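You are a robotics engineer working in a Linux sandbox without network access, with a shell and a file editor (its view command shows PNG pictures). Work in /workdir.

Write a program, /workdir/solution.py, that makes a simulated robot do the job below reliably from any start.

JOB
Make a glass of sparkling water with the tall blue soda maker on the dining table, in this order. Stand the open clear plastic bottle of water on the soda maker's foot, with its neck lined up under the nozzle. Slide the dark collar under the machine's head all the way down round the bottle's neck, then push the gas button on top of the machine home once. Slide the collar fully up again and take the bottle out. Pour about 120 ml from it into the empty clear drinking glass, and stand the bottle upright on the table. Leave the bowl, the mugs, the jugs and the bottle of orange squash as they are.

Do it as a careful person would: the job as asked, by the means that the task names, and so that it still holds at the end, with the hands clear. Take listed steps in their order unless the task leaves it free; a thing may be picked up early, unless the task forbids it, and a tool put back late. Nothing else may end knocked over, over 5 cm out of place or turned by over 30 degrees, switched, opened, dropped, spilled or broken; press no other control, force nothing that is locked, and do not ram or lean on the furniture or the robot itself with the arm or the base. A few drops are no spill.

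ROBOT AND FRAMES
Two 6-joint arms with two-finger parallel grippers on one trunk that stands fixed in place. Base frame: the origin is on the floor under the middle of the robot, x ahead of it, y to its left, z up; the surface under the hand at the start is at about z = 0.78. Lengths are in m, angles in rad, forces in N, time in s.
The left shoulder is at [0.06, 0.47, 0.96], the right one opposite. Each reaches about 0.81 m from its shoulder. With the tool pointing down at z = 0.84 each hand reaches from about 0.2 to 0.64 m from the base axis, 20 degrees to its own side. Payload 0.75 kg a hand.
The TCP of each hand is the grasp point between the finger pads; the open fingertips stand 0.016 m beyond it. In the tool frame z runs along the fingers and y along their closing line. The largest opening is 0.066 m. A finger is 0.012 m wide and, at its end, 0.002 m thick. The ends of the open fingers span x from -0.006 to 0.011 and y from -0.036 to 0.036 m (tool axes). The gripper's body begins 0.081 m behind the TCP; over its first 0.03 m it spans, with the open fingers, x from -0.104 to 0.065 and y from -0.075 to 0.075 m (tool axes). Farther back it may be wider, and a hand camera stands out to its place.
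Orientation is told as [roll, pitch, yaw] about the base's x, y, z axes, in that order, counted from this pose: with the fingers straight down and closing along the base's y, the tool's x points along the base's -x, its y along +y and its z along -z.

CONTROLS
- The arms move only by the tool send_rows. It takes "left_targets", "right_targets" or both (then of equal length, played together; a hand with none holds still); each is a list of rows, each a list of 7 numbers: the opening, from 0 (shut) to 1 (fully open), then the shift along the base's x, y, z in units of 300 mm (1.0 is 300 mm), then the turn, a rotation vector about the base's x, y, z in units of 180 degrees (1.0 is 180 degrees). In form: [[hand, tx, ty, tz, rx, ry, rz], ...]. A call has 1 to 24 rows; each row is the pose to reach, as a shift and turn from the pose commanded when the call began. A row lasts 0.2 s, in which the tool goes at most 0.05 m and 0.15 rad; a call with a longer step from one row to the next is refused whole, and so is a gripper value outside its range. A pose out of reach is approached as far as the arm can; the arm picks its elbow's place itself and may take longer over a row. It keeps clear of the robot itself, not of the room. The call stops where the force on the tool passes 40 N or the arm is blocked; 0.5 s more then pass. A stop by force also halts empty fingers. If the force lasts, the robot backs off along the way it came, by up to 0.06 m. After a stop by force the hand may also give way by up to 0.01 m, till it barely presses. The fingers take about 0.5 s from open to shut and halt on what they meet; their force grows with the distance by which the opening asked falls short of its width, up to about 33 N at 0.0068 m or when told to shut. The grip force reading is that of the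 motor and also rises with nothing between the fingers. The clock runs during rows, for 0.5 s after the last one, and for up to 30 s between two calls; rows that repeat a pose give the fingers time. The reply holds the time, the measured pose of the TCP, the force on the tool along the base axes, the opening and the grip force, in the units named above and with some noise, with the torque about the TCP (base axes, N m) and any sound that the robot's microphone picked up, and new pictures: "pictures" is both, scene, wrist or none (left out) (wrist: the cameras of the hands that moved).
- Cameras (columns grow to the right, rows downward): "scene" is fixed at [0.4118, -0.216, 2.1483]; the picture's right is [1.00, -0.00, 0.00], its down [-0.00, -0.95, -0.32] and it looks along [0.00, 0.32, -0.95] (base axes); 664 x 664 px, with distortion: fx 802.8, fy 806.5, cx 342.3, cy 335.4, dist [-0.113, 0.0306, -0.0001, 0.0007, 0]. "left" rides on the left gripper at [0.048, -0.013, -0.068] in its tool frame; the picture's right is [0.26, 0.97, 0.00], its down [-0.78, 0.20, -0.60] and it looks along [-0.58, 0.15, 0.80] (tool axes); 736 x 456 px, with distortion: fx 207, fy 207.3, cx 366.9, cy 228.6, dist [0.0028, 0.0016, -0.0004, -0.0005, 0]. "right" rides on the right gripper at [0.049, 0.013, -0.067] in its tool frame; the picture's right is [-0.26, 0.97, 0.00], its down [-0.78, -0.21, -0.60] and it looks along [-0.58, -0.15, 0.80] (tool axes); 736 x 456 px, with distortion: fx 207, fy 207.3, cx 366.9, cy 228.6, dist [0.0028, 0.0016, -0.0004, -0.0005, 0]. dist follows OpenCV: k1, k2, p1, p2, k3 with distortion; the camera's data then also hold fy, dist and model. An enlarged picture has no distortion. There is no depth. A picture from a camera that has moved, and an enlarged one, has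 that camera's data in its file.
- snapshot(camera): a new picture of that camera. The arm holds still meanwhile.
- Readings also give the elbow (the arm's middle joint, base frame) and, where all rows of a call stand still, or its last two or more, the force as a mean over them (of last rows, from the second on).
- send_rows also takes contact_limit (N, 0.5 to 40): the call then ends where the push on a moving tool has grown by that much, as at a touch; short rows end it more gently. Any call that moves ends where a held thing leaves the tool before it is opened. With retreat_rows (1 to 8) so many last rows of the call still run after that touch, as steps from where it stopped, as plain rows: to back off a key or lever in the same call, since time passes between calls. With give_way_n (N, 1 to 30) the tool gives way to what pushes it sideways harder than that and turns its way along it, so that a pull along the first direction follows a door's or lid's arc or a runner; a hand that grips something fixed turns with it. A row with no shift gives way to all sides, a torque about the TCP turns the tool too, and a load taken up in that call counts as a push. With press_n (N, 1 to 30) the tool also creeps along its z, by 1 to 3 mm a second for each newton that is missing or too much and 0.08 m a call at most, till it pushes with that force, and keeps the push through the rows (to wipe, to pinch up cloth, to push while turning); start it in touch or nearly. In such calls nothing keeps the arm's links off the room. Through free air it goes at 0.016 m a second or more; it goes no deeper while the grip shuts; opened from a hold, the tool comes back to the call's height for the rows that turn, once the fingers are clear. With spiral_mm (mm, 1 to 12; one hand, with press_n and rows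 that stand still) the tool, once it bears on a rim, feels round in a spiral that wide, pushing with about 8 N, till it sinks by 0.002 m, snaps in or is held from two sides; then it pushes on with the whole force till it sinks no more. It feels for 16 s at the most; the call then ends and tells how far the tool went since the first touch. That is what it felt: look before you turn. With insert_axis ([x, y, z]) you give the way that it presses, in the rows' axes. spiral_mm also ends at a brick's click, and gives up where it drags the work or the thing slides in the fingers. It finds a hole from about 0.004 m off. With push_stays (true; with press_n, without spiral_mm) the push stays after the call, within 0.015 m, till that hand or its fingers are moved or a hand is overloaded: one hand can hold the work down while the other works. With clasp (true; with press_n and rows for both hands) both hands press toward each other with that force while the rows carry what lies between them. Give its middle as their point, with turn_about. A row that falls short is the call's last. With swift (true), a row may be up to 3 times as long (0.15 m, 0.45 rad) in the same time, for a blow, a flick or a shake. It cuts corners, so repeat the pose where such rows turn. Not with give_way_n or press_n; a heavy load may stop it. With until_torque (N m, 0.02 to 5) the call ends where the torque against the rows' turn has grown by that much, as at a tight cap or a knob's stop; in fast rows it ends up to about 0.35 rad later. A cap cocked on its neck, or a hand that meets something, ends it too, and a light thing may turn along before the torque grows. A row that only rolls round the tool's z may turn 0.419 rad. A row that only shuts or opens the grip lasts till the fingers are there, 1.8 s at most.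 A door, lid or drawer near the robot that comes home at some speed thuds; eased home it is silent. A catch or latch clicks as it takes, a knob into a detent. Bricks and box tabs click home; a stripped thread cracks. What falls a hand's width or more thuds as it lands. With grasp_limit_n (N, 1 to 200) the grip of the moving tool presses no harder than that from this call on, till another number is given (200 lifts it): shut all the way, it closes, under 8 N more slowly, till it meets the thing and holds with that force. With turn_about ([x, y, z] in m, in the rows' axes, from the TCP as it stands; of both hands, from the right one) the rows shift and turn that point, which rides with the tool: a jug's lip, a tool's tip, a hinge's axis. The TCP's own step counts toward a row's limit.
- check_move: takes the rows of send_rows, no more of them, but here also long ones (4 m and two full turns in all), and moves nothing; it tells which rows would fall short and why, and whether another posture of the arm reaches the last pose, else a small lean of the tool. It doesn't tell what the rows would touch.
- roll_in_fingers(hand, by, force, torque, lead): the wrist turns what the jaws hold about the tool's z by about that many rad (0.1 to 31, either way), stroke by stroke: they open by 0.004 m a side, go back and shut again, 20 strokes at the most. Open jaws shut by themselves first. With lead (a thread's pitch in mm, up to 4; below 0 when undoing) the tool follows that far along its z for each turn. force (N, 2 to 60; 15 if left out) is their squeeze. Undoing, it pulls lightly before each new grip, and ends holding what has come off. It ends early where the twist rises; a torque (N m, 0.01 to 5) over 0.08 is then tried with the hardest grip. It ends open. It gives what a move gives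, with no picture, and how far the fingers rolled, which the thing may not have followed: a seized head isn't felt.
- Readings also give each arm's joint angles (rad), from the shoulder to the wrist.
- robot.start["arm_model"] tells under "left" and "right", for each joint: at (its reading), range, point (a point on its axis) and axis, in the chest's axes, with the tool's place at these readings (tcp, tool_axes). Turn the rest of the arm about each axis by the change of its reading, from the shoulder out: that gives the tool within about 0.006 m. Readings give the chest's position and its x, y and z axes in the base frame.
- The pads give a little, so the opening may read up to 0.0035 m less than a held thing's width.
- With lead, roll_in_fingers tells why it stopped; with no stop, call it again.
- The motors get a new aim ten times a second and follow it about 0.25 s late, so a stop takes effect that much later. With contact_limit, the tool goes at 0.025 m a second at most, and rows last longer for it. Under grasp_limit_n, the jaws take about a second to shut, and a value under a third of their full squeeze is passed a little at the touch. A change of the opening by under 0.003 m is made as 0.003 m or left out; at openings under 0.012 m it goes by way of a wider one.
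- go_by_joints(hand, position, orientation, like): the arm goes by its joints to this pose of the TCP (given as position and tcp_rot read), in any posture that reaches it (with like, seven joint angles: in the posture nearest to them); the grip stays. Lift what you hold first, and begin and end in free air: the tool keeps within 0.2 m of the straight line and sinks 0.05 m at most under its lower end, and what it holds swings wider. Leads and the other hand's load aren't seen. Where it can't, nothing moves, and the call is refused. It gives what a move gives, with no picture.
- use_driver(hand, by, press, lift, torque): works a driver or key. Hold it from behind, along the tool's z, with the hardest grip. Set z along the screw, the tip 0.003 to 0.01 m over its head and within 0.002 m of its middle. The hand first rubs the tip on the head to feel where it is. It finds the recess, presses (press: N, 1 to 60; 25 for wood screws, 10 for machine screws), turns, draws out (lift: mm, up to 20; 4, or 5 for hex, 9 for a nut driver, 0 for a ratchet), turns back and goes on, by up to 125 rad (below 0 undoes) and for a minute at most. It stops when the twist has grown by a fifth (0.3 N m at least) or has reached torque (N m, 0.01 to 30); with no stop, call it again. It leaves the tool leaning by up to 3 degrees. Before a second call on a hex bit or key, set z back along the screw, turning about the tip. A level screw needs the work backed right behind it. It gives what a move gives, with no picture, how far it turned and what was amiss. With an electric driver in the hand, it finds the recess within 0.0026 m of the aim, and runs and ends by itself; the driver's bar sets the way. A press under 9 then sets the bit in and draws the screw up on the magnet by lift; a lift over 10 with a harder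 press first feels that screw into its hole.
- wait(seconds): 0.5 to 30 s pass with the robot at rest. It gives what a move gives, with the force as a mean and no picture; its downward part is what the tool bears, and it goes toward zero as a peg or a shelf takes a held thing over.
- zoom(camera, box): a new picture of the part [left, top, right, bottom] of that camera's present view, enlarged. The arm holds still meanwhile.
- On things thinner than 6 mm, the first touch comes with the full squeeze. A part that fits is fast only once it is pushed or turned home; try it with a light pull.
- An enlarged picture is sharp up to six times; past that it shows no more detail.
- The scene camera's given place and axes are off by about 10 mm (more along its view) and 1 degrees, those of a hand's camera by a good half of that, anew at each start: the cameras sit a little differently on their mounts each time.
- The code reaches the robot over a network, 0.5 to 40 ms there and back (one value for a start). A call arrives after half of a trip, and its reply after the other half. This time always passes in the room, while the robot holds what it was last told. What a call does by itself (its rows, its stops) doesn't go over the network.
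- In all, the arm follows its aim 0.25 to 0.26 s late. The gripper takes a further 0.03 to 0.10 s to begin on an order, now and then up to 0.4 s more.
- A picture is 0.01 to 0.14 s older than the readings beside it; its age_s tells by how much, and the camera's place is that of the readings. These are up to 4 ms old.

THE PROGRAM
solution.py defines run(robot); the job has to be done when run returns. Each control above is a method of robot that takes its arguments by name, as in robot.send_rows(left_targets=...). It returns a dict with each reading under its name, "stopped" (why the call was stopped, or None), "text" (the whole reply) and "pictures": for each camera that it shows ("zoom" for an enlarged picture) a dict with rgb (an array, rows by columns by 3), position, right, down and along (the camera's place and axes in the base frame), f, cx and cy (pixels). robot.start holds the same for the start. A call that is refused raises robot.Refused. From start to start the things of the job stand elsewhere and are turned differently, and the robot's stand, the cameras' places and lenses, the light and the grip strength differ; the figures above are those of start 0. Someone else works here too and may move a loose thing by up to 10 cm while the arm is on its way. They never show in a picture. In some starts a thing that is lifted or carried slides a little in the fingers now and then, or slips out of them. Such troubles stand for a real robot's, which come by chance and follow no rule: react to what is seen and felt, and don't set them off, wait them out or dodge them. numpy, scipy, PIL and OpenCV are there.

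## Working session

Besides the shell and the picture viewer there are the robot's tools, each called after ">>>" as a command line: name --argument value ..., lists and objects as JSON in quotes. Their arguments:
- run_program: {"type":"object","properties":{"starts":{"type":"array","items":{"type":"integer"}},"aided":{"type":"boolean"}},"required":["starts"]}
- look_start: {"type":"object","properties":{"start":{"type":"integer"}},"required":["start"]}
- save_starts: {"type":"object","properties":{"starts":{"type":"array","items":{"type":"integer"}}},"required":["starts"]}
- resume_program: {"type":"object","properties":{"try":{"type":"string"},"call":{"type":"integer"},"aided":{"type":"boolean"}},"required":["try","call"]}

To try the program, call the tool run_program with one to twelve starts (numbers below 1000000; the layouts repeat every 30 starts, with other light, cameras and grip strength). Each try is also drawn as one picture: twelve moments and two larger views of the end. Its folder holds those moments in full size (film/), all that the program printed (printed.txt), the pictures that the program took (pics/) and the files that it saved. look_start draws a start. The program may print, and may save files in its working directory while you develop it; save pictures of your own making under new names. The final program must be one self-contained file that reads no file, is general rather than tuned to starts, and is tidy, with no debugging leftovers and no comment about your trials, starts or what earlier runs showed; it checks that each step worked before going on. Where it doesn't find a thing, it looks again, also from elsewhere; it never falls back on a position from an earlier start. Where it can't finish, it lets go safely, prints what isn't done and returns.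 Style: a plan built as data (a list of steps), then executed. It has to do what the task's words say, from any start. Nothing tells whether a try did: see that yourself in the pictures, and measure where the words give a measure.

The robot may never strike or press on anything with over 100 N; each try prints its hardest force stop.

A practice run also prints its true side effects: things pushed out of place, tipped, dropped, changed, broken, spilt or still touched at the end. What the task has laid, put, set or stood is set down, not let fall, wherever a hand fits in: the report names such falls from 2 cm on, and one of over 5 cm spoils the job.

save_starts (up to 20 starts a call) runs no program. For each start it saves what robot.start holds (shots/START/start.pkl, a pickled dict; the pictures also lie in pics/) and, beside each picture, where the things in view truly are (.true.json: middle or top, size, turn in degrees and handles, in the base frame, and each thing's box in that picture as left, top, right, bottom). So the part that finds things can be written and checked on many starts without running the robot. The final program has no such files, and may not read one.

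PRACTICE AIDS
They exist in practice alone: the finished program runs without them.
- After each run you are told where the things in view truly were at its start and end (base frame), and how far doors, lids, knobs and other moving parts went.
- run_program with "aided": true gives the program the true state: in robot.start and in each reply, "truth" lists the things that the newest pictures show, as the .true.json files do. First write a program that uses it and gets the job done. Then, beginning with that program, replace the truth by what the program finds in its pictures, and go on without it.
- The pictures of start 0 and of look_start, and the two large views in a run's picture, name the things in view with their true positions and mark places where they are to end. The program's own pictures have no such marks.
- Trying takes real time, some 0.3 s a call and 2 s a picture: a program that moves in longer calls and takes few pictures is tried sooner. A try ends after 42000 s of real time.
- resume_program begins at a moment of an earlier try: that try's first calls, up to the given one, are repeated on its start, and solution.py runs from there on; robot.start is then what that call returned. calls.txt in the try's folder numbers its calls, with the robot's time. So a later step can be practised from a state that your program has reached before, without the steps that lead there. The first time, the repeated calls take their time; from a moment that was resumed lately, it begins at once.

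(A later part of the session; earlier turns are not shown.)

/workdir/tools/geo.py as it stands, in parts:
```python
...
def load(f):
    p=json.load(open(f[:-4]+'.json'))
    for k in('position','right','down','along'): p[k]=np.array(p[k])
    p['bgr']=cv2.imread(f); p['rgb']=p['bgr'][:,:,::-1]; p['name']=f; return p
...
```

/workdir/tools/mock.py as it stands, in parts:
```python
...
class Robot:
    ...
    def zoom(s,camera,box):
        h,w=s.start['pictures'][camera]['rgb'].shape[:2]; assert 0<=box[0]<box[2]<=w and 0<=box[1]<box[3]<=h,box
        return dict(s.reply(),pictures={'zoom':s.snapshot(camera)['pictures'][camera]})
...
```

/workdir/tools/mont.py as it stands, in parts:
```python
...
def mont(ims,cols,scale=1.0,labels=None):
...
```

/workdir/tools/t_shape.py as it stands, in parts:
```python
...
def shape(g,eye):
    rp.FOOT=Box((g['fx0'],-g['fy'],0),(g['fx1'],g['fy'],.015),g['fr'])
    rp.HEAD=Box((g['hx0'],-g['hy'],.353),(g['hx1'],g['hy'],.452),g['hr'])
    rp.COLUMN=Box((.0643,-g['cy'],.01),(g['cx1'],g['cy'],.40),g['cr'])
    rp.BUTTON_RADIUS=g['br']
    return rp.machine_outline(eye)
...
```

```bash
cd /workdir && sed -n 800,1160p solution.py
```

```text
        """Takes the empty hand to a pose; where it has to swing or tip, it rises first."""
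        heading = self.links.heading_to(goal.p)
        if abs(heading - self.links.heading_to(self.pose.p)) > deg(10) or self.pose.R[2, 2] < -0.3:
            self.rise()
            self.rise(heading)
        self.move(goal)


# ---------------------------------------------------------------- looking

class Eyes:
    """Finds things from above, and refines their places with the hand's camera."""

    LOOKOUTS = deg([-55, -15, 30])  # headings, outwards

    def __init__(self, robot, arm, belief):
        self.robot, self.arm, self.belief = robot, arm, belief
        self.latest = {camera: View(robot.start["pictures"][camera], arm.reading, camera != "scene")
                       for camera in ("scene", arm.side)}

    def view(self, camera):
        picture = self.robot.snapshot(camera=camera)["pictures"][camera]
        self.latest[camera] = View(picture, self.arm.reading, camera != "scene")
        return self.latest[camera]

    def close_up(self, camera, point, width=0.38):
        """An enlarged picture round a point. The camera has not moved since its last picture."""
        whole = self.latest[camera]
        seen = self.belief.camera(whole).inverse().place(point)
        half = min(whole.picture["f"] * width / 2 / max(seen[2], 0.1), whole.size.min() / 2)
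        centre = np.clip(whole.project(seen), half, whole.size - half)
        box = np.r_[centre - half, centre + half].round().astype(int).tolist()
        return View(self.robot.zoom(camera=camera, box=box)["pictures"]["zoom"], self.arm.reading, whole.on_hand)

    def look(self, name="machine", needed=0.33):
        """Refines the soda maker and a thing from the hand; tells whether that thing is there."""
        view = self.view(self.arm.side)
        if name != "machine":
            self.belief.observe(view, "machine", 0.33)
        return self.belief.observe(view, name, needed) >= needed

    def confirm(self, name, needed=0.33):
        if not self.look(name, needed):
            raise Failed(f"the {name} is not where it was seen")

    def on_foot(self, point):
        return gap_to(FOOT, self.belief.pose("machine").inverse().place(point)) == 0

    def resting(self, name, point):
        """The pose of the bottle or glass if it stands at a point, on the table or on the foot."""
        return standing(*point[:2], self.on_foot(point) * FOOT.high[2] + (name == "bottle") * NECK)

    def vacant(self, name, point):
        """Whether the bottle or glass can stand at a point: within reach, and with nothing else there."""
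        belief, other = self.belief, "glass" if name == "bottle" else "bottle"
        return (self.arm.links.reach_to(point) < 0.95
                and gap_to(COLUMN, belief.pose("machine").inverse().place(point)) > 0.03
                and (other not in belief.home or flat(belief.pose(other, self.arm.reading).p - point) > 0.06))

    def locate(self, name, near=None, camera="scene"):
        """Searches a hand's breadth round a point, or round where the thing was last seen."""
        belief = self.belief
        near = self.resting(name, belief.pose(name).p if near is None else near).p
        view = self.close_up(camera, np.r_[near[:2], (TABLE + near[2]) / 2])
        found = belief.sweep(view, name, near[:2] - 0.115, near[:2] + 0.115, near[2] - TABLE, 0.0015, 1.5)
        before = belief.saved()
        best, most = before, 0.0
        for pose in [pose for _, pose in found if self.vacant(name, pose.p)][:3]:
            belief.restore(before)
            belief.stand(name, self.resting(name, pose.p), 0.02)
            needed = max(most, 0.62 if view.on_hand else 0.4 if self.on_foot(pose.p) else 0.52)
            share = belief.observe(view, name, needed, fewest=120, scope=0.1)
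            if share >= needed:
                belief.loosen(name, [0.003, 0.003, 0, 0, 0, 0])
                best, most = belief.saved(), share
        belief.restore(best)
        return best is not before

    def views(self):
        """Pictures to search in: as things stand, then with the empty hand at other places."""
        yield "scene", self.view("scene")
        for heading in [] if self.arm.holding else self.LOOKOUTS:
            self.arm.rise()
            self.arm.rise(self.arm.links.outwards * heading, deg(70))
            for camera in ("scene", self.arm.side):
                yield camera, self.view(camera)

    def find_machine(self):
        for camera, view in self.views():
            for _, pose in self.belief.sweep(view, "machine", (0.42, -0.3), (0.8, 0.6), 0.0, 0.01, 3)[:2]:
                before = self.belief.saved()
                self.belief.stand("machine", pose, 0.03)
                if self.belief.observe(view, "machine", 0.5) >= 0.5:
                    self.belief.loosen("machine", [0.005, 0.005, 0, 0, 0, 0.02])
                    return
                self.belief.restore(before)
        raise Failed("the soda maker is not to be seen")

    def recheck_machine(self):
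        view = self.close_up("scene", self.belief.pose("machine").place((0.04, 0, 0.25)), 0.5)
        if self.belief.observe(view, "machine", 0.5) < 0.5:
            self.find_machine()

    def find(self, name):
        """Searches round where the thing was last seen, then all the table in front of and beside the soda maker."""
        if name in self.belief.home and self.locate(name):
            return
        tiles = [(x, y, 0) for x in (-0.155, 0.045) for y in (0, -0.2, 0.2, -0.4, 0.4)]
        for camera, view in self.views():
            if view.on_hand:
                self.belief.observe(view, "machine", 0.4)
            if any(self.locate(name, tile, camera) for tile in self.belief.pose("machine").p + tiles):
                return
        raise Failed(f"the {name} is not to be seen")


# ---------------------------------------------------------------- the job

class Job:
    """The steps. Each checks its result, and can be begun again after recover()."""

    CARRY = 0.025         # the bottle's base over the table: just clear of the foot
    SEATED = 0.005        # the most by which the neck may be off the nozzle
    SETTLING = 0.0015     # how much farther in the bottle ends as it is let go
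    AJAR = 0.4            # the fingers' opening for the collar's tab
    WEDGED = 0.0115       # the opening at which the tab lies too much askew between the fingers
    PAD = 0.025           # the length over which the fingers bear on the tab
    PRISING = deg(-11)    # the fingers' pitch for lifting the tab
    TIPPING = deg(5)      # the most by which the soda maker may tip
    SHOULDER_LAG = 0.052  # beyond this lag the shoulder's motor is near its limit
    LIFTING_REACH = 0.65  # farther out, the shoulder may be too weak to lift the bottle

    def __init__(self, robot, side, helper=None):
        self.helper = helper
        self.links = Linkage(robot.start, side)
        self.belief = Belief(self.links)
        self.arm = Arm(robot, self.links, self.belief)
        self.eyes = Eyes(robot, self.arm, self.belief)
        self.pouring = helper and Pouring(self)
        self.gassed = False

    # ---- places

    @property
    def machine(self):
        return self.belief.pose("machine")

    @property
    def seat(self):
        return self.machine.place(FOOT.high[2] * UP)

    @property
    def base(self):
        """The middle of the bottle's base."""
        return self.belief.pose("bottle", self.arm.reading).place(-NECK * UP)

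    @property
    def dropped(self):
        """How far the collar is below its top."""
        return np.clip(-self.belief.local("collar").p[2], 0, COLLAR_TRAVEL)

    def room(self, points):
        """The gap between a bottle at these points and the glass or the soda maker's foot."""
        to_glass = flat(points - self.belief.pose("glass").p) - GLASS[-1][0]
        return np.minimum(to_glass, gap_to(FOOT, self.machine.inverse().place(points))) - BOTTLE[0][0]

    def strip(self):
        """Points all over the strip of table in front of the soda maker."""
        grid = np.meshgrid(np.arange(-0.24, -0.05, 0.01), np.arange(-0.4, 0.3, 0.01), [0.0])
        points = self.machine.place(np.stack(grid, -1).reshape(-1, 3))
        return points[self.links.reach_to(points) > 0.31]

    def free_spot(self, near, gap):
        spots = self.strip()
        cramped = np.maximum(0.4 - self.links.reach_to(spots), 0)
        return spots[(flat(spots - near) + 2 * cramped + 10 * np.maximum(gap - self.room(spots), 0)).argmin()]

    def gate(self):
        """The point beside the foot from which the bottle goes in under the nozzle."""
        angles = deg(np.arange(-30, 61, 5))
        ways = np.array([np.linspace(self.seat, self.machine.place(-0.16 * direction(a)), 12) for a in angles])
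        to_glass = flat(ways - self.belief.pose("glass").p).min(1)
        return ways[(np.minimum(to_glass, 0.11) - 0.01 * np.abs(angles - deg(30))).argmax(), -1]

    def get_bearings(self, other=None):
        """Finds the soda maker; the places of the bottle and the glass may come from the other arm."""
        self.belief.observe(self.eyes.latest[self.arm.side], "fingers", 0.5)
        self.eyes.find_machine()
        for name in ("bottle", "glass") if other else ():
            placed = other.machine.inverse() @ other.belief.pose(name, other.arm.reading)
            self.belief.put(name, placed, [0.003, 0.003, 3e-4, 1e-3, 1e-3, 1e-3], "machine")

    # ---- handling the bottle

    def upright_at(self, base):
        """The hand's pose that has the held bottle upright, with its base at a point."""
        held, neck = self.belief.local("bottle"), base + NECK * UP
        axes = self.arm.level(neck).R
        axes = turn(np.cross(axes @ held.R[:, 2], UP)) @ axes
        return Pose(neck - axes @ held.p, axes)

    def hovering_at(self, point):
        """The same, with the base clear of the foot and the mouth clear of the nozzle."""
        height = np.interp(flat(point - self.seat), (0.03, 0.08), (FOOT.high[2] + 0.0065, self.CARRY))
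        return self.upright_at(np.r_[point[:2], TABLE + height])

    def see_hold(self):
        """Sees how the bottle hangs in the fingers."""
        self.belief.loosen("bottle", [0.006, 0.0003, 0.002, 0, 0.015, 0.015])
        return self.eyes.look("bottle")

    def check_hold(self, lowest=0.009):
        if self.arm.reading.opening < 0.028:
            raise Failed("the bottle has slipped out")
        seen, (down, _, out) = self.see_hold(), self.belief.local("bottle").p
        if not (seen and -0.006 < down < lowest and -0.012 < out < 0.007):
            raise Failed("the bottle has slid in the fingers")

    def reach_neck(self):
        """Brings the open fingers round the bottle's neck, looking on the way whether it is still there."""
        arm, eyes = self.arm, self.eyes
        on_table = not eyes.on_foot(self.base)

        def neck(distance):
            return arm.short_of(arm.level(self.base + NECK * UP), distance)

        def halt(distance):
            arm.settle(neck(distance), distance / 50)
            before = self.base
            if on_table and eyes.locate("bottle") and flat(self.base - before) > 0.03:
                raise Failed("the bottle has been moved")

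        def confirm(doubt):
            self.belief.loosen("bottle", [doubt, doubt, doubt / 3, 0, 0, 0])
            eyes.confirm("bottle", 0.45)

        if on_table:
            eyes.find("bottle")
            self.fetch()
        arm.go(neck(0.16))
        arm.set_grip(1)
        halt(0.16)
        eyes.look("bottle", 0.6)
        halt(0.07)
        confirm(0.008)
        arm.glide(neck(0.035))
        confirm(0.005)
        arm.glide(neck(0))
        confirm(0.003)
        arm.settle(neck(0), 0.0015)

    def pick_up(self):
        arm, belief = self.arm, self.belief
        if arm.holding:
            return
        self.reach_neck()
        arm.set_grip(0)
        if not 0.031 < arm.reading.opening < 0.041:
            raise Failed("the fingers missed the bottle's neck")
        held = arm.pose.inverse() @ belief.pose("bottle")
        belief.put("bottle", Pose(held.p * (1, 0, 1), held.R), [0.002, 0.001, 0.002, 1e-3, 0.02, 0.02], "hand")
        belief.loosen("joints", 0.01)
        arm.move(self.hovering_at(self.base), 0.008, free=False)
        self.check_hold()

    def fetch(self):
        """Has the other arm bring the bottle nearer, if it stands too far out and nearer to that arm."""
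        helper = self.helper
        if not helper or self.links.reach_to(self.base) < max(self.LIFTING_REACH, helper.links.reach_to(self.base)):
            return
        self.arm.park()
        try:
            helper.get_bearings(self)
            helper.arm.rise(helper.links.heading_to(helper.seat))
            helper.eyes.confirm("machine")
            helper.pick_up()
            spot = helper.free_spot(np.array([self.seat[0] - 0.2, 0, TABLE]), 0.05)
            helper.carry(spot)
            helper.set_down(spot, 0.008)
        except Failed:
            helper.recover()
            raise
        finally:
            helper.arm.park()
        self.eyes.find("bottle")

    def carry(self, goal):
        """Carries the bottle low over the table, round the glass and the foot."""
        if flat(self.base - self.seat) < 0.06:
            self.shift(self.gate())
        self.arm.settle(self.hovering_at(self.base), 0.003, tries=2)
        start, turns = self.base, np.vstack([self.strip(), (self.base + goal) / 2])
        legs = np.concatenate([np.linspace(start, turns, 20), np.linspace(turns, goal, 20)])
        crowding = np.maximum(0.035 - self.room(legs), 0)
        via = turns[(flat(turns - start) + flat(goal - turns) + 10 * (crowding.max(0) + crowding.mean(0))).argmin()]
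        straight = flat(via - start) + flat(goal - via) < flat(goal - start) + 0.002
        for point in (goal,) if straight else (via, goal):
            for stop in np.linspace(self.base, point, 2 + int(flat(point - self.base) / 0.12))[1:]:
                self.arm.move(self.hovering_at(stop), 0.015)
                self.check_hold()

    def shift(self, goal):
        """Moves the bottle between the foot and the nozzle, which leave it little play."""
        self.arm.settle(self.hovering_at(self.base), 0.002, tries=3)
        self.check_hold()
        for stop in np.linspace(self.base, goal, 2 + int(flat(goal - self.base) / 0.025))[1:]:
            self.arm.move(self.hovering_at(stop), 0.015)
            self.check_hold()
            self.arm.settle(self.hovering_at(stop), 0.003, tries=1)

    def set_down(self, spot, within):
        """Lowers the bottle till the hand sinks no more, lets go and backs off."""
        arm = self.arm
        for _ in range(4):
            middle = self.belief.pose("bottle", arm.reading).place(-NECK / 2 * UP)
            miss = spot + (NECK / 2 + 0.006) * UP - middle
            if flat(miss) < within and abs(miss[2]) < 0.003:
                break
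            arm.settle(arm.pose.shifted(miss), within, tries=2)
            self.see_hold()
        arm.move(arm.pose.shifted((spot + 0.002 * UP - self.base)[2] * UP), 0.005, free=False)
        base, stalls = self.base, 0
        for _ in range(16):
            base, stalls = (self.base, 0) if arm.push(-0.004 * UP) else (base, stalls + 1)
            if stalls >= (2 if (base - spot)[2] < 0.005 else 4):
                break
        self.let_go(base, 0.004)

    def let_go(self, base, doubt):
        arm = self.arm
        self.belief.stand("bottle", self.eyes.resting("bottle", base), doubt)
        self.belief.loosen("joints", 0.01)
        arm.set_grip(1)
        arm.glide(arm.short_of(arm.pose, 0.06), 0.03)
        self.eyes.look("bottle")
        arm.move(arm.short_of(arm.pose, 0.1))

    # ---- handling the collar

    def tab(self, pitch=0.0):
        """The hand's pose with one finger over the collar's tab and one under it."""
        tips = self.arm.level(self.machine.place(TAB_GRIP - self.dropped * UP), pitch, deg(90))
        return self.arm.short_of(tips, FINGERTIP[2])

    def grip_tab(self, pitch):
        arm, eyes = self.arm, self.eyes
        arm.go(arm.short_of(self.tab(pitch), 0.1))
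        arm.set_grip(self.AJAR)
        eyes.confirm("collar")
        arm.settle(arm.short_of(self.tab(pitch), 0.045), 0.0015)
        eyes.confirm("collar")
        arm.glide(self.tab(pitch), 0.016)
        arm.settle(self.tab(pitch), 0.0015)
        arm.set_grip(0)
        if not 0.003 < arm.reading.opening < self.WEDGED:
            raise Failed("the fingers missed the collar's tab")

    def tab_slope(self):
        """The gripped tab's slope, up to a constant, from how far it holds the pitched fingers apart."""
        return self.arm.reading.opening / self.PAD - np.arcsin(self.arm.pose.R[2, 2])
```

```bash
cd /workdir && sed -n 1160,1510p solution.py
```

```text
    def drive_tab(self, drop):
        """Presses the gripped tab straight up or down, till the collar stops or the soda maker tips.

        A stiff collar would tip the machine backwards if it were lifted by the tab's end.
        Pointing upwards, the fingers prise the tab instead, which keeps the front down.
        """
        arm, way, level = self.arm, -1 if drop else 1, self.tab_slope()
        gripped, begun, stalled = arm.pose.p, arm.pose.p[2], False
        for _ in range(45):
            depth = TABLE + TAB_GRIP[2] - arm.pose.p[2]
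            self.belief.put("collar", Pose(-depth * UP, np.eye(3)), [1e-4, 1e-4, 0.005, 1e-4, 1e-4, 1e-4], "machine")
            left = way * (depth - drop)
            arrived = left < -0.004 or (stalled and left < 0.004 and way * (arm.pose.p[2] - begun) > 0.0025)
            if arrived or abs(arm.force[2]) > 35 or self.tab_slope() - level > self.TIPPING:
                break
            if arm.reading.opening > self.WEDGED:
                arm.move(self.tab(self.PRISING), 0.01, free=False)
                begun = arm.pose.p[2]
            else:
                aside = 0.3 * (gripped - arm.pose.p) + 0.0003 * (arm.force - np.clip(arm.force, -12, 12))
                loaded = (arm.reading.joints - arm.aim)[1] > self.SHOULDER_LAG
                stalled = not arm.push(np.r_[aside[:2], way * (0.01 if left > 0.02 else 0.005)],
                                       BY_FOREARM if loaded else IN_PLANE)

    # ---- steps

    def survey(self):
        self.get_bearings()
        self.arm.rise(self.links.outwards * deg(30))
        self.eyes.find("bottle")
        self.eyes.find("glass")
        self.arm.rise(self.links.heading_to(self.seat))
        self.eyes.confirm("machine")

    def seat_bottle(self):
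        self.pick_up()
        if flat(self.base - self.seat) > 0.08:
            self.eyes.locate("glass")
            self.carry(self.gate())
            self.eyes.confirm("machine")
        self.shift(self.seat)
        self.set_down(self.seat - self.SETTLING * self.machine.R[:, 0], 0.001)
        if flat(self.base - self.seat) > self.SEATED:
            raise Failed("the bottle's neck is not under the nozzle")

    def slide_collar(self, drop):
        """Slides the collar till it is that far below its top."""
        arm, belief = self.arm, self.belief
        if drop and self.dropped < 0.005:
            arm.go(arm.short_of(self.tab(), 0.1))
            if not self.eyes.look("bottle") or flat(self.base - self.seat) > 2 * self.SEATED:
                self.seat_bottle()
        seated = self.machine.inverse() @ belief.pose("bottle")
        belief.put("bottle", seated, [0.003, 0.003, 3e-4, 1e-3, 1e-3, 1e-3], "machine")
        self.grip_tab(0.0 if drop else self.PRISING)
        self.drive_tab(drop)
        belief.loosen("machine", [0.005, 0.005, 0, 0, 0, 0.03])
        belief.loosen("joints", 0.01)
        arm.set_grip(self.AJAR)
        arm.glide(arm.short_of(self.tab(), 0.065), 0.035)
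        self.eyes.recheck_machine()
        self.eyes.confirm("collar")
        if abs(self.dropped - drop) > 0.003:
            raise Failed("the collar is not at its stop")
        arm.move(arm.short_of(self.tab(), 0.11))

    def push_button(self):
        """Pushes with the shut fingertips till the button clicks, and home from there."""
        if self.gassed:
            return
        arm = self.arm

        def over(height):
            pitch = np.interp(height, (0.022, 0.045), deg([27, 20]))  # flatter, the hand reaches higher
            hand = arm.level(self.machine.place(BUTTON + height * UP), pitch)
            return hand.shifted(-hand.R @ FINGERTIP)

        arm.go(arm.short_of(arm.level(self.seat + 0.385 * UP), 0.19))
        arm.set_grip(0)
        arm.swing(arm.solve(arm.short_of(over(0.045), 0.14), arm.joints))
        self.eyes.confirm("machine")
        clicks = arm.clicks
        try:
            arm.move(over(0.035))
            self.eyes.look()
            arm.settle(over(0.022), 0.003)
            for _ in range(25):
                if arm.clicks > clicks or arm.force[2] > 35 or arm.pose.p[2] < over(-0.014).p[2]:
                    break
                arm.push(-0.004 * UP)
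            if arm.clicks == clicks:
                raise Failed("the gas button did not click")
            arm.push(-0.009 * UP)
            arm.wait(1.5)
        finally:
            self.gassed = arm.clicks > clicks
            arm.move(over(0.045))
            arm.move(arm.short_of(over(0.045), 0.14))
            arm.rise()

    def watch_glass(self):
        self.pouring.prepare()

    def take_out(self):
        self.pick_up()
        if self.room(self.base) < 0:
            self.shift(self.gate())

    def pour(self, volume):
        self.pouring.run(volume)

    def stand_bottle(self):
        if self.arm.holding or self.room(self.base) < 0 or not self.eyes.locate("bottle"):
            self.pick_up()
            spot = self.free_spot(self.base, 0.05)
            self.carry(spot)
            self.set_down(spot, 0.005)
        self.arm.park()
        self.eyes.find("bottle")

    def recover(self):
        """Puts down what is held, draws the hand back and looks whether the soda maker is still there."""
        arm = self.arm
        if "glass" not in self.belief.home:
            return
        if arm.holding and arm.reading.opening < 0.028:
            self.let_go(self.base, 0.01)
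        elif arm.holding:
            front = self.machine.place(np.linspace((0, 0, FOOT.high[2]), (-0.045, 0, FOOT.high[2]), 10))
            spots = np.vstack([front, self.free_spot(self.base, 0.015)])
            spot = spots[flat(spots - self.base).argmin()]
            if flat(spot - self.base) > 0.008:
                arm.glide(self.hovering_at(self.base))
                arm.glide(self.hovering_at(spot))
            self.set_down(spot, 0.01)
        else:
            arm.set_grip(1)
            arm.move(arm.short_of(arm.pose, 0.16))
        arm.park()
        self.belief.loosen("machine", [0.008, 0.008, 0, 0, 0, 0.04])
        self.eyes.recheck_machine()
        if not self.eyes.locate("bottle"):
            self.belief.stand("bottle", self.eyes.resting("bottle", self.base), 0.01)
        arm.rise(self.links.heading_to(self.seat))
        self.eyes.look()


# ---------------------------------------------------------------- pouring

def volume_at(level):
    (r0, z0), (r1, z1) = GLASS_INSIDE
    radius = np.interp(level, (z0, z1), (r0, r1))
    return 1e6 * np.pi / 3 * (level - z0) * (r0 ** 2 + r0 * radius + radius ** 2)


class Gauge:
    """Reads the level in the glass from the side, with the camera of a hand that holds still.

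    The level is the height on the far wall up to which the picture differs from
    one that was taken before the water ran.
    """

    STAND = np.array([-0.33, -0.45, 0.21])  # ahead of the nozzle, left of the glass, over the table
    HEIGHTS = np.arange(-0.01, 0.09, 0.0005)
    MENISCUS = 0.001

    def __init__(self, job):
        self.job, self.arm, self.eyes, self.belief = job, job.arm, job.eyes, job.belief
        self.before, self.level = None, GLASS_INSIDE[0][1]

    def set_up(self):
        """Takes up its stand, and tells the heading from there to the glass."""
        glass = self.belief.pose("glass").p
        stand = self.STAND + (self.job.seat[0], glass[1], TABLE)
        self.arm.go(self.arm.level(stand, deg(26)))
        self.eyes.confirm("machine")
        return heading_of(glass - stand)

    def picture(self):
        return self.eyes.close_up(self.arm.side, self.belief.pose("glass").place(0.05 * UP), 0.2)

    def far_wall(self, view):
        """The logarithm of the colours on the far wall, by height and angle."""
        relative = self.belief.relative(view, "glass")
        angles = heading_of(relative.inverse().p) + deg(np.arange(140, 221, 2))
        radii = np.interp(self.HEIGHTS, *np.transpose(GLASS_INSIDE)[::-1])
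        points = radii[:, None, None] * [direction(a) for a in angles] + self.HEIGHTS[:, None, None] * UP
        return np.log(view.colours(view.project(relative.place(points)), 1.0) + 20)

    def zero(self):
        """Makes sure of the glass, and takes the picture to compare with."""
        self.arm.wait(0.5)
        self.belief.loosen("joints", 0.01)
        self.eyes.confirm("machine")
        self.belief.loosen("glass", [0.007, 0.007, 0.003, 0, 0, 0])
        view = self.picture()
        if self.belief.observe(view, "glass", 0.5) < 0.5:
            raise Failed("the glass is not where it was seen")
        self.before = self.far_wall(view)

    def read(self):
        """The volume in the glass."""
        wall, kernel = self.far_wall(self.picture()), np.ones((5, 3), np.uint8)
        wall -= np.median((wall - self.before)[self.HEIGHTS > self.level], axis=0)
        beyond = wall - np.clip(wall, cv2.erode(self.before, kernel), cv2.dilate(self.before, kernel))
        changed = np.median(np.minimum(np.linalg.norm(beyond, axis=-1), 0.1), axis=1)
        steps = np.convolve(changed, np.repeat((-0.1, 0.1), 10), "same")
        steps *= (self.HEIGHTS > self.level - 0.004) & (self.HEIGHTS < self.level + 0.02)
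        if steps.max() > 0.015:
            self.level = max(self.HEIGHTS[steps.argmax()] - self.MENISCUS, GLASS_INSIDE[0][1] + 0.001)
        return volume_at(self.level)


class Pouring:
    """Rolls the bottle about the fingers, with its mouth to the left, till the gauge reads the volume."""

    ASKEW = deg(64)  # between the fingers and the gauge's line of sight, which passes beside the bottle
    SHORT = 10       # the most by which the volume may fall short
    FIRM = 0.006     # the most by which the bottle may have slid down in the fingers

    def __init__(self, job):
        self.job, self.arm, self.eyes, self.belief = job, job.arm, job.eyes, job.belief
        self.gauge = Gauge(job.helper)
        self.heading = self.poured = 0.0

    @property
    def bottle(self):
        return self.belief.pose("bottle", self.arm.reading)

    @property
    def tilt(self):
        return np.arctan2(self.bottle.R[:, 2] @ direction(self.heading + np.pi / 2), self.bottle.R[2, 2])

    def pose(self, tilt):
        """The hand's pose for a tilt: the neck nears the glass as the bottle's body rises."""
        held, axes = self.belief.local("bottle"), attitude(self.heading)
        axes = turn(-tilt * direction(self.heading)) @ turn(np.cross(axes @ held.R[:, 2], UP)) @ axes
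        aside = 0.022 + 0.115 * max(0, 1 - tilt / deg(65))
        height = max(0.159, NECK * np.cos(tilt) + 0.055 * np.sin(tilt) + Job.CARRY)
        neck = self.belief.pose("glass").p + aside * direction(self.heading - np.pi / 2) + height * UP
        return Pose(neck - axes @ held.p, axes)

    def prepare(self):
        self.arm.park()
        self.eyes.find("glass")
        self.job.helper.get_bearings(self.job)
        self.heading = self.gauge.set_up() - self.ASKEW

    def tip_to(self, tilt, pace=0.015):
        path = [self.arm.joints]
        for part in np.linspace(self.tilt, tilt, 2 + int(abs(tilt - self.tilt) / 0.08))[1:]:
            path.append(self.arm.solve(self.pose(part), path[-1], FREELY))
        self.arm.travel(path, pace)

    def aim(self, tilt):
        """Tips the bottle, and sees from the hand and from above where its mouth has got to."""
        self.tip_to(tilt)
        self.job.check_hold(self.FIRM)
        self.belief.loosen("joints", 0.01)
        self.belief.observe(self.eyes.close_up("scene", self.bottle.place(-0.08 * UP)), "bottle", 0.45)

    def roll(self, angle):
        """Tips the bottle on by the wrist alone."""
        self.arm.nudge(np.r_[0, 0, 0, -angle * self.arm.reading.tool.R[:, 2]], 0.02, FREELY)

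    def trickle(self, volume):
        """Tips on in small steps till the water runs, and keeps it running gently till there is enough."""
        readings = [self.poured] * 2
        while len(readings) < 80 and self.tilt < deg(95):
            missing, gain = volume - self.poured, self.poured - readings[-2]
            if missing < 0.3 * gain + 2:
                return
            running = self.poured > readings[0] + 2
            self.roll(deg(0.5) * (gain < min(24, missing / 2)) if running else deg(1.2))
            readings.append(self.poured)
            self.poured = max(self.poured, self.gauge.read())
        raise Failed("too little water has run")

    def run(self, volume):
        job, arm = self.job, self.arm
        if self.poured >= volume - self.SHORT:
            return
        if not arm.holding:
            self.prepare()
            job.take_out()
        job.carry((self.pose(0) @ self.belief.local("bottle")).p)
        job.check_hold(self.FIRM)
        try:
            arm.move(self.pose(0), 0.015, FREELY)
            for tilt in deg([35, 55, 68]):
                self.aim(tilt)
            arm.move(self.pose(deg(70)), 0.01, FREELY)
            self.gauge.zero()
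            while self.poured < volume - self.SHORT:
                self.trickle(volume)
                self.roll(deg(-10))
                arm.wait(1.5)
                self.poured = self.gauge.read()
            print(f"The glass holds about {self.poured:.0f} ml.")
        finally:
            self.tip_to(0.0, 0.02)
            arm.move(job.hovering_at(job.base), 0.015, FREELY)


Step = namedtuple("Step", "what action arguments tries", defaults=((), 8))

PLAN = [
    Step("find the soda maker, the bottle and the glass", Job.survey),
    Step("stand the bottle under the nozzle", Job.seat_bottle),
    Step("slide the collar down", Job.slide_collar, (COLLAR_TRAVEL,)),
    Step("push the gas button", Job.push_button),
    Step("slide the collar up", Job.slide_collar, (0.0,), tries=3),
    Step("point the right hand's camera at the glass", Job.watch_glass),
    Step("take the bottle out", Job.take_out),
    Step("pour 120 ml into the glass", Job.pour, (120,)),
    Step("stand the bottle on the table", Job.stand_bottle),
]


def attempt(robot, action, *arguments):
    """Runs an action; returns what went wrong, or None."""
    try:
        action(*arguments)
    except (Failed, robot.Refused) as trouble:
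        return str(trouble)
    return None


def carry_out(robot, job, step):
    """Tries a step till it works, as long as the robot can get back to a safe and known state."""
    for _ in range(step.tries):
        trouble = attempt(robot, step.action, job, *step.arguments)
        if trouble is None:
            return True
        print(f"Trying to {step.what}: {trouble}.")
        if all(attempt(robot, job.recover) for _ in range(3)):
            break
    return False


def run(robot):
    job = Job(robot, "left", helper=Job(robot, "right"))
    for index, step in enumerate(PLAN):
        if not carry_out(robot, job, step):
            print("Not done: " + "; ".join(rest.what for rest in PLAN[index:]) + ".")
            return
        print(f"Done: {step.what}.")
```

```bash
cd /workdir && python3 tools/mock.py 0,6 2>&1 | tail -8; rm -rf parts_035; cp -r parts parts_035; cp solution.py solution_v035.py; md5sum solution.py
```

```text
Done: push the gas button.
Done: slide the collar up.
Done: point the right hand's camera at the glass.
Done: take the bottle out.
The glass holds about 118 ml.
Done: pour 120 ml into the glass.
Done: stand the bottle on the table.
== start 6 t 389 calls 393 limit margin 0.32
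56af930e650a570086388353153572b7  solution.py
```

>>> run_program --starts '[118,119,120,121,122,123]'

```text
start 118: the program ran to its end; ended at 337 s after 322 calls; force stops 0; side effects: none; picture: runs/034_start118/film.png
truly, at the start (base frame, m): soda bottle middle [0.517, 0.034, 0.894], turned -42.0 degrees; soda maker's seat top [0.59, 0.2, 0.795], turned -90.0 degrees; soda maker collar middle [0.585, 0.2, 1.15], slid to 0.0006 (shut 0.0, open 0.095); soda maker gas button middle [0.61, 0.2, 1.236], slid to -0.0 (shut 0.0, open 0.004); juice glass middle [0.445, 0.352, 0.828], turned 63.0 degrees; dining table top [0.44, -0.08, 0.78], turned 90.0 degrees
truly, at the end (base frame, m): soda bottle middle [0.419, 0.202, 0.894], turned -32.0 degrees; soda maker's seat top [0.588, 0.197, 0.795], turned -89.0 degrees; soda maker collar middle [0.583, 0.197, 1.151], slid to 0.0001 (shut 0.0, open 0.095); soda maker gas button middle [0.608, 0.197, 1.236], slid to -0.0 (shut 0.0, open 0.004); juice glass middle [0.445, 0.352, 0.828], turned 63.0 degrees; dining table top [0.44, -0.08, 0.78], turned 90.0 degrees
truly, parts that move: soda maker collar slides from 0 (shut) to 95 (open) mm: 0.6 at the start, -0 to 95 on the way, 0.1 at the end; soda maker gas button slides from 0 (shut) to 4 (open) mm: -0 at the start, -0 to 4 on the way, -0 at the end; salad spinner lid turns from 0 (shut) to 105 (open) degrees: -0 at the start, -0 to -0 on the way, -0 at the end; salad spinner crank turns from 0 (shut) to 360 (open) degrees: -0 at the start, -0 to -0 on the way, -0 at the end; salad spinner basket turns from 0 (shut) to 360 (open) degrees: -0 at the start, -0 to -0 on the way, -0 at the end
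Done: find the soda maker, the bottle and the glass.
Done: stand the bottle under the nozzle.
Done: slide the collar down.
Done: push the gas button.
Done: slide the collar up.
Done: point the right hand's camera at the glass.
Done: take the bottle out.
The glass holds about 116 ml.
Done: pour 120 ml into the glass.
Done: stand the bottle on the table.

start 119: the program ran to its end; ended at 348 s after 340 calls; force stops 0; side effects: none; picture: runs/034_start119/film.png
truly, at the start (base frame, m): soda bottle middle [0.425, 0.112, 0.894], turned 106.0 degrees; soda maker's seat top [0.59, 0.2, 0.795], turned -90.0 degrees; soda maker collar middle [0.585, 0.2, 1.15], slid to 0.0006 (shut 0.0, open 0.095); soda maker gas button middle [0.61, 0.2, 1.236], slid to -0.0 (shut 0.0, open 0.004); juice glass middle [0.543, 0.393, 0.828], turned -96.0 degrees; dining table top [0.44, -0.08, 0.78], turned 90.0 degrees
truly, at the end (base frame, m): soda bottle middle [0.414, 0.241, 0.894], turned 118.0 degrees; soda maker's seat top [0.58, 0.2, 0.795], turned -91.0 degrees; soda maker collar middle [0.575, 0.2, 1.15], slid to 0.0008 (shut 0.0, open 0.095); soda maker gas button middle [0.6, 0.199, 1.236], slid to -0.0 (shut 0.0, open 0.004); juice glass middle [0.543, 0.393, 0.828], turned -96.0 degrees; dining table top [0.44, -0.08, 0.78], turned 90.0 degrees
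truly, parts that move: soda maker collar slides from 0 (shut) to 95 (open) mm: 0.6 at the start, 0.2 to 95 on the way, 0.8 at the end; soda maker gas button slides from 0 (shut) to 4 (open) mm: -0 at the start, -0 to 4 on the way, -0 at the end; salad spinner crank turns from 0 (shut) to 360 (open) degrees: -0 at the start, -0 to -0 on the way, -0 at the end; salad spinner lid turns from 0 (shut) to 105 (open) degrees: -0 at the start, -0 to -0 on the way, -0 at the end; salad spinner basket turns from 0 (shut) to 360 (open) degrees: -0 at the start, -0 to -0 on the way, -0 at the end
Done: find the soda maker, the bottle and the glass.
Done: stand the bottle under the nozzle.
Done: slide the collar down.
Done: push the gas button.
Done: slide the collar up.
Done: point the right hand's camera at the glass.
Done: take the bottle out.
The glass holds about 121 ml.
Done: pour 120 ml into the glass.
Done: stand the bottle on the table.

start 120: the program ran to its end; ended at 333 s after 320 calls; force stops 0; side effects: none; picture: runs/034_start120/film.png
truly, at the start (base frame, m): soda bottle middle [0.362, -0.013, 0.894], turned 2.0 degrees; soda maker's seat top [0.59, 0.2, 0.795], turned -90.0 degrees; soda maker collar middle [0.585, 0.2, 1.15], slid to 0.0006 (shut 0.0, open 0.095); soda maker gas button middle [0.61, 0.2, 1.236], slid to -0.0 (shut 0.0, open 0.004); juice glass middle [0.521, 0.448, 0.828], turned 114.0 degrees; dining table top [0.44, -0.08, 0.78], turned 90.0 degrees
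truly, at the end (base frame, m): soda bottle middle [0.463, 0.335, 0.894], turned 40.0 degrees; soda maker's seat top [0.589, 0.199, 0.795], turned -90.0 degrees; soda maker collar middle [0.584, 0.199, 1.15], slid to 0.0005 (shut 0.0, open 0.095); soda maker gas button middle [0.609, 0.199, 1.236], slid to -0.0 (shut 0.0, open 0.004); juice glass middle [0.521, 0.448, 0.828], turned 114.0 degrees; dining table top [0.44, -0.08, 0.78], turned 90.0 degrees
truly, parts that move: soda maker collar slides from 0 (shut) to 95 (open) mm: 0.6 at the start, 0.3 to 95 on the way, 0.5 at the end; soda maker gas button slides from 0 (shut) to 4 (open) mm: -0 at the start, -0 to 4 on the way, -0 at the end; salad spinner crank turns from 0 (shut) to 360 (open) degrees: -0 at the start, -0 to -0 on the way, -0 at the end; salad spinner lid turns from 0 (shut) to 105 (open) degrees: -0 at the start, -0 to -0 on the way, -0 at the end; salad spinner basket turns from 0 (shut) to 360 (open) degrees: -0 at the start, -0 to -0 on the way, -0 at the end
Done: find the soda maker, the bottle and the glass.
Done: stand the bottle under the nozzle.
Done: slide the collar down.
Done: push the gas button.
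Done: slide the collar up.
Done: point the right hand's camera at the glass.
Done: take the bottle out.
The glass holds about 116 ml.
Done: pour 120 ml into the glass.
Done: stand the bottle on the table.

start 121: the program ran to its end; ended at 427 s after 422 calls; force stops 0; side effects: none; picture: runs/034_start121/film.png
truly, at the start (base frame, m): soda bottle middle [0.35, 0.02, 0.894], turned 112.0 degrees; soda maker's seat top [0.59, 0.2, 0.795], turned -90.0 degrees; soda maker collar middle [0.585, 0.2, 1.15], slid to 0.0006 (shut 0.0, open 0.095); soda maker gas button middle [0.61, 0.2, 1.236], slid to -0.0 (shut 0.0, open 0.004); juice glass middle [0.437, 0.345, 0.828], turned -128.0 degrees; dining table top [0.44, -0.08, 0.78], turned 90.0 degrees
truly, at the end (base frame, m): soda bottle middle [0.418, 0.2, 0.894], turned 139.0 degrees; soda maker's seat top [0.589, 0.199, 0.795], turned -90.0 degrees; soda maker collar middle [0.584, 0.199, 1.151], slid to 0.0001 (shut 0.0, open 0.095); soda maker gas button middle [0.609, 0.199, 1.236], slid to -0.0 (shut 0.0, open 0.004); juice glass middle [0.437, 0.345, 0.828], turned -128.0 degrees; dining table top [0.44, -0.08, 0.78], turned 90.0 degrees
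truly, parts that move: soda maker collar slides from 0 (shut) to 95 (open) mm: 0.6 at the start, -0 to 95 on the way, 0.1 at the end; soda maker gas button slides from 0 (shut) to 4 (open) mm: -0 at the start, -0 to 4 on the way, -0 at the end; salad spinner crank turns from 0 (shut) to 360 (open) degrees: -0 at the start, -0 to -0 on the way, -0 at the end; salad spinner lid turns from 0 (shut) to 105 (open) degrees: -0 at the start, -0 to -0 on the way, -0 at the end; salad spinner basket turns from 0 (shut) to 360 (open) degrees: -0 at the start, -0 to -0 on the way, -0 at the end
Done: find the soda maker, the bottle and the glass.
Done: stand the bottle under the nozzle.
Done: slide the collar down.
Done: push the gas button.
Done: slide the collar up.
Done: point the right hand's camera at the glass.
Done: take the bottle out.
Trying to pour 120 ml into the glass: the bottle has slid in the fingers.
Trying to pour 120 ml into the glass: the bottle has slid in the fingers.
The glass holds about 121 ml.
Done: pour 120 ml into the glass.
Done: stand the bottle on the table.

start 122: the program ran to its end; ended at 320 s after 319 calls; force stops 0; side effects: none; picture: runs/034_start122/film.png
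truly, at the start (base frame, m): soda bottle middle [0.355, 0.042, 0.894], turned 48.0 degrees; soda maker's seat top [0.59, 0.2, 0.795], turned -90.0 degrees; soda maker collar middle [0.585, 0.2, 1.15], slid to 0.0006 (shut 0.0, open 0.095); soda maker gas button middle [0.61, 0.2, 1.236], slid to -0.0 (shut 0.0, open 0.004); juice glass middle [0.338, 0.342, 0.828], turned 33.0 degrees; dining table top [0.44, -0.08, 0.78], turned 90.0 degrees
truly, at the end (base frame, m): soda bottle middle [0.379, 0.194, 0.894], turned 65.0 degrees; soda maker's seat top [0.587, 0.199, 0.795], turned -90.0 degrees; soda maker collar middle [0.582, 0.199, 1.151], slid to 0.0001 (shut 0.0, open 0.095); soda maker gas button middle [0.607, 0.199, 1.236], slid to -0.0 (shut 0.0, open 0.004); juice glass middle [0.338, 0.342, 0.828], turned 33.0 degrees; dining table top [0.44, -0.08, 0.78], turned 90.0 degrees
truly, parts that move: soda maker collar slides from 0 (shut) to 95 (open) mm: 0.6 at the start, -0 to 95 on the way, 0.1 at the end; soda maker gas button slides from 0 (shut) to 4 (open) mm: -0 at the start, -0 to 4 on the way, -0 at the end; salad spinner crank turns from 0 (shut) to 360 (open) degrees: -0 at the start, -0 to -0 on the way, -0 at the end; salad spinner lid turns from 0 (shut) to 105 (open) degrees: -0 at the start, -0 to -0 on the way, -0 at the end; salad spinner basket turns from 0 (shut) to 360 (open) degrees: -0 at the start, -0 to -0 on the way, -0 at the end
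Done: find the soda maker, the bottle and the glass.
Done: stand the bottle under the nozzle.
Done: slide the collar down.
Done: push the gas button.
Done: slide the collar up.
Done: point the right hand's camera at the glass.
Done: take the bottle out.
The glass holds about 121 ml.
Done: pour 120 ml into the glass.
Done: stand the bottle on the table.

start 123: the program ran to its end; ended at 342 s after 338 calls; force stops 0; side effects: none; picture: runs/034_start123/film.png
truly, at the start (base frame, m): soda bottle middle [0.402, 0.005, 0.894], turned 172.0 degrees; soda maker's seat top [0.59, 0.2, 0.795], turned -90.0 degrees; soda maker collar middle [0.585, 0.2, 1.15], slid to 0.0006 (shut 0.0, open 0.095); soda maker gas button middle [0.61, 0.2, 1.236], slid to -0.0 (shut 0.0, open 0.004); juice glass middle [0.382, 0.353, 0.828], turned -20.0 degrees; dining table top [0.44, -0.08, 0.78], turned 90.0 degrees
truly, at the end (base frame, m): soda bottle middle [0.415, 0.206, 0.894], turned -174.0 degrees; soda maker's seat top [0.583, 0.199, 0.795], turned -90.0 degrees; soda maker collar middle [0.577, 0.199, 1.151], slid to 0.0 (shut 0.0, open 0.095); soda maker gas button middle [0.603, 0.199, 1.236], slid to -0.0 (shut 0.0, open 0.004); juice glass middle [0.382, 0.353, 0.828], turned -20.0 degrees; dining table top [0.44, -0.08, 0.78], turned 90.0 degrees
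truly, parts that move: soda maker collar slides from 0 (shut) to 95 (open) mm: 0.6 at the start, -0 to 95 on the way, 0 at the end; soda maker gas button slides from 0 (shut) to 4 (open) mm: -0 at the start, -0 to 4 on the way, -0 at the end; salad spinner crank turns from 0 (shut) to 360 (open) degrees: -0 at the start, -0 to -0 on the way, -0 at the end; salad spinner lid turns from 0 (shut) to 105 (open) degrees: -0 at the start, -0 to -0 on the way, -0 at the end; salad spinner basket turns from 0 (shut) to 360 (open) degrees: -0 at the start, -0 to -0 on the way, -0 at the end
Done: find the soda maker, the bottle and the glass.
Done: stand the bottle under the nozzle.
Done: slide the collar down.
Done: push the gas button.
Done: slide the collar up.
Done: point the right hand's camera at the glass.
Done: take the bottle out.
The glass holds about 125 ml.
Done: pour 120 ml into the glass.
Done: stand the bottle on the table.
```

```bash
cd /workdir; md5sum solution.py; ls runs | tail -8; ls runs/034_start118; ls runs/034_start118/pics | tail -12; cat runs/034_start121/printed.txt
```

```text
56af930e650a570086388353153572b7  solution.py
033_start26
033_start27
034_start118
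034_start119
034_start120
034_start121
034_start122
034_start123
calls.txt
film
film.png
pics
printed.txt
solution.py
332_zoom.json
332_zoom.png
335_zoom.json
335_zoom.png
343_left.json
343_left.png
345_left.json
345_left.png
355_left.json
355_left.png
360_zoom.json
360_zoom.png
Done: find the soda maker, the bottle and the glass.
Done: stand the bottle under the nozzle.
Done: slide the collar down.
Done: push the gas button.
Done: slide the collar up.
Done: point the right hand's camera at the glass.
Done: take the bottle out.
Trying to pour 120 ml into the glass: the bottle has slid in the fingers.
Trying to pour 120 ml into the glass: the bottle has slid in the fingers.
The glass holds about 121 ml.
Done: pour 120 ml into the glass.
Done: stand the bottle on the table.
```

View /workdir/runs/034_start118/film.png

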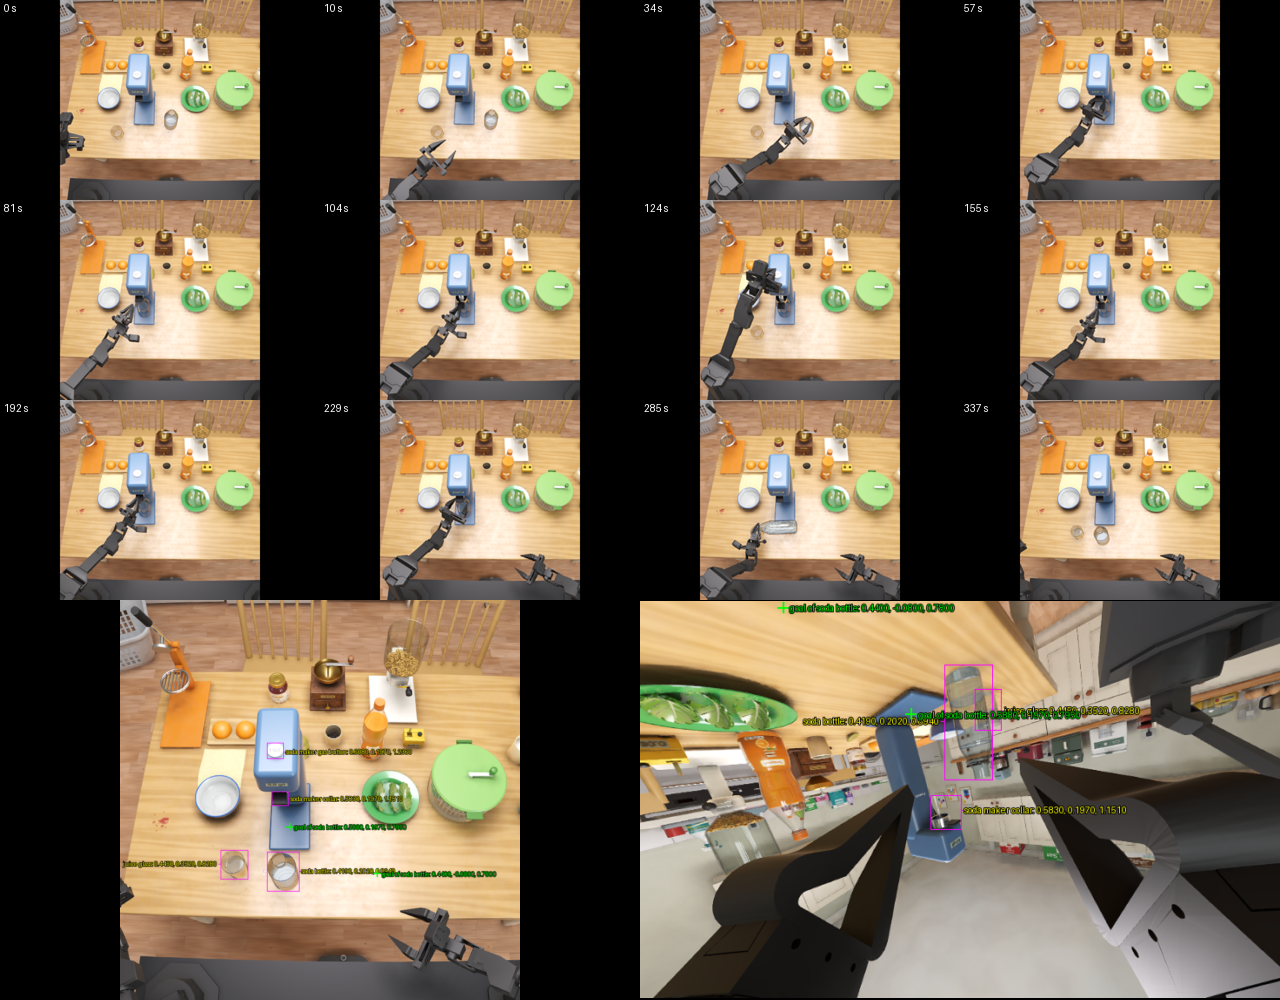

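```bash
cd /workdir && ls tools; cat runs/034_start118/pics/335_zoom.json; echo; tail -32 runs/034_start118/calls.txt | cut -c1-160
```

```text
bfit.py
bundle.py
ffit.py
fric.py
g.pkl
g2.pkl
geo.py
kin.py
last.py
mfit.py
mfit2.log
mfit2.py
mkresume.py
mock.py
mont.py
raw.py
reach.py
rp.py
sub.py
sum_loc.py
summ.py
t_aim.py
t_all.py
t_b.py
t_b2.py
t_blue.py
t_cal.py
t_cb.py
t_clear.py
t_col.py
t_crop.py
t_diff.py
t_f.py
t_false.py
t_far.py
t_fill.py
t_fric.py
t_g.py
t_g3.py
t_gauge.py
t_gf.py
t_gfit.py
t_gs.py
t_held.py
t_lag.py
t_loc.py
t_lv.py
t_man.py
t_prof.py
t_pv.py
t_raw.py
t_scene.py
t_seat.py
t_shape.py
t_side.py
t_slid.py
t_sweep.py
t_tab.py
t_tau.py
t_tilt.py
t_vol.py
t_wall.py
t_z.py
t_zoom.py
t_zsweep.py
up.py
viz.py
{"position": [0.2127, -0.1704, 0.9718], "right": [-0.7936, 0.5658, 0.2237], "down": [0.0878, -0.2574, 0.9623], "along": [0.602, 0.7834, 0.1546], "f": 1227.8, "cx": 177.3, "cy": 830.8, "age_s": 0.022}
291 299.0 s send_rows
292 299.0 s zoom
293 300.0 s send_rows
294 300.0 s zoom
295 300.9 s send_rows
296 300.9 s zoom
297 302.5 s send_rows
298 304.5 s wait
299 304.5 s zoom
300 309.1 s send_rows
301 310.6 s send_rows
302 314.3 s send_rows
303 315.4 s send_rows
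304 316.4 s send_rows
305 318.1 s send_rows
306 318.1 s snapshot
307 320.0 s send_rows
308 320.1 s snapshot
309 321.4 s send_rows
310 322.3 s send_rows
311 323.3 s send_rows
312 324.2 s send_rows
313 325.1 s send_rows
314 326.1 s send_rows
315 328.6 s send_rows
316 330.0 s send_rows
317 331.1 s send_rows
318 331.1 s snapshot
319 333.2 s send_rows
320 334.5 s go_by_joints
321 336.6 s go_by_joints
322 336.6 s zoom
```

```bash
cd /workdir && cat tools/last.py; cat tools/mont.py | head -30
```

```text
import cv2,glob,sys
sys.path.insert(0,'/workdir/tools')
from mont import mont
d=glob.glob(f'/workdir/runs/{sys.argv[1]}*')[0]; cam=sys.argv[2]; cols=int(sys.argv[3]); sc=float(sys.argv[4])
f=sorted(glob.glob(f'{d}/pics/*{cam}.png')); f=eval('f['+sys.argv[5]+']')
flip=len(sys.argv)>6
cv2.imwrite('/workdir/view/a.png',mont([(cv2.imread(x)[::-1,::-1].copy() if flip else cv2.imread(x)) for x in f],cols,sc,[x.split('/')[-1] for x in f]))
import sys,cv2,numpy as np
def mont(ims,cols,scale=1.0,labels=None):
    ims=[cv2.resize(i,None,fx=scale,fy=scale,interpolation=cv2.INTER_AREA if scale<1 else cv2.INTER_CUBIC) for i in ims]
    h=max(i.shape[0] for i in ims); w=max(i.shape[1] for i in ims)
    rows=(len(ims)+cols-1)//cols
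    o=np.zeros((rows*h,cols*w,3),np.uint8)
    for k,i in enumerate(ims):
        r,c=divmod(k,cols); o[r*h:r*h+i.shape[0],c*w:c*w+i.shape[1]]=i
        if labels: 
            cv2.putText(o,str(labels[k]),(c*w+4,r*h+16),0,0.55,(0,0,0),3);cv2.putText(o,str(labels[k]),(c*w+4,r*h+16),0,0.55,(0,255,255),1)
    return o
if __name__=='__main__':
    out,cols,scale=sys.argv[1],int(sys.argv[2]),float(sys.argv[3])
    fs=sys.argv[4:]
    cv2.imwrite(out,mont([cv2.imread(f) for f in fs],cols,scale,[f[-28:] for f in fs]))
```

```bash
cd /workdir && cat > tools/levels.py <<'E'
import cv2,glob,sys,json,numpy as np
sys.path.insert(0,'/workdir/tools')
from mont import mont
ims,labs=[],[]
for d in sorted(glob.glob(f'/workdir/runs/{sys.argv[1]}*')):
    fs=[f for f in sorted(glob.glob(d+'/pics/*zoom.json')) if json.load(open(f))['position'][2]<1.5 and json.load(open(f))['position'][1]<0.1]
    if not fs: continue
    j=json.load(open(fs[-1])); im=cv2.imread(fs[-1][:-4]+'png')
    ang=np.degrees(np.arctan2(j['right'][2],-j['down'][2]))
    h,w=im.shape[:2]
    M=cv2.getRotationMatrix2D((w/2,h/2),ang,1.0)
    im=cv2.warpAffine(im,M,(w,h),flags=cv2.INTER_CUBIC)
    im=im[int(h*.12):int(h*.88),int(w*.2):int(w*.8)]
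    im=cv2.resize(im,None,fx=480/im.shape[0],fy=480/im.shape[0],interpolation=cv2.INTER_CUBIC)
    g=im.astype(float); lo,hi=np.percentile(g,1),np.percentile(g,99.5)
    ims.append(np.clip((g-lo)/(hi-lo)*255,0,255).astype(np.uint8)); labs.append(d.split('start')[-1]+' '+fs[-1].split('/')[-1][:3])
cv2.imwrite('/workdir/view/a.png',mont(ims,int(sys.argv[2]) if len(sys.argv)>2 else 3,1.0,labs))
E
python3 tools/levels.py 034 3
```

```text
(no output)
```

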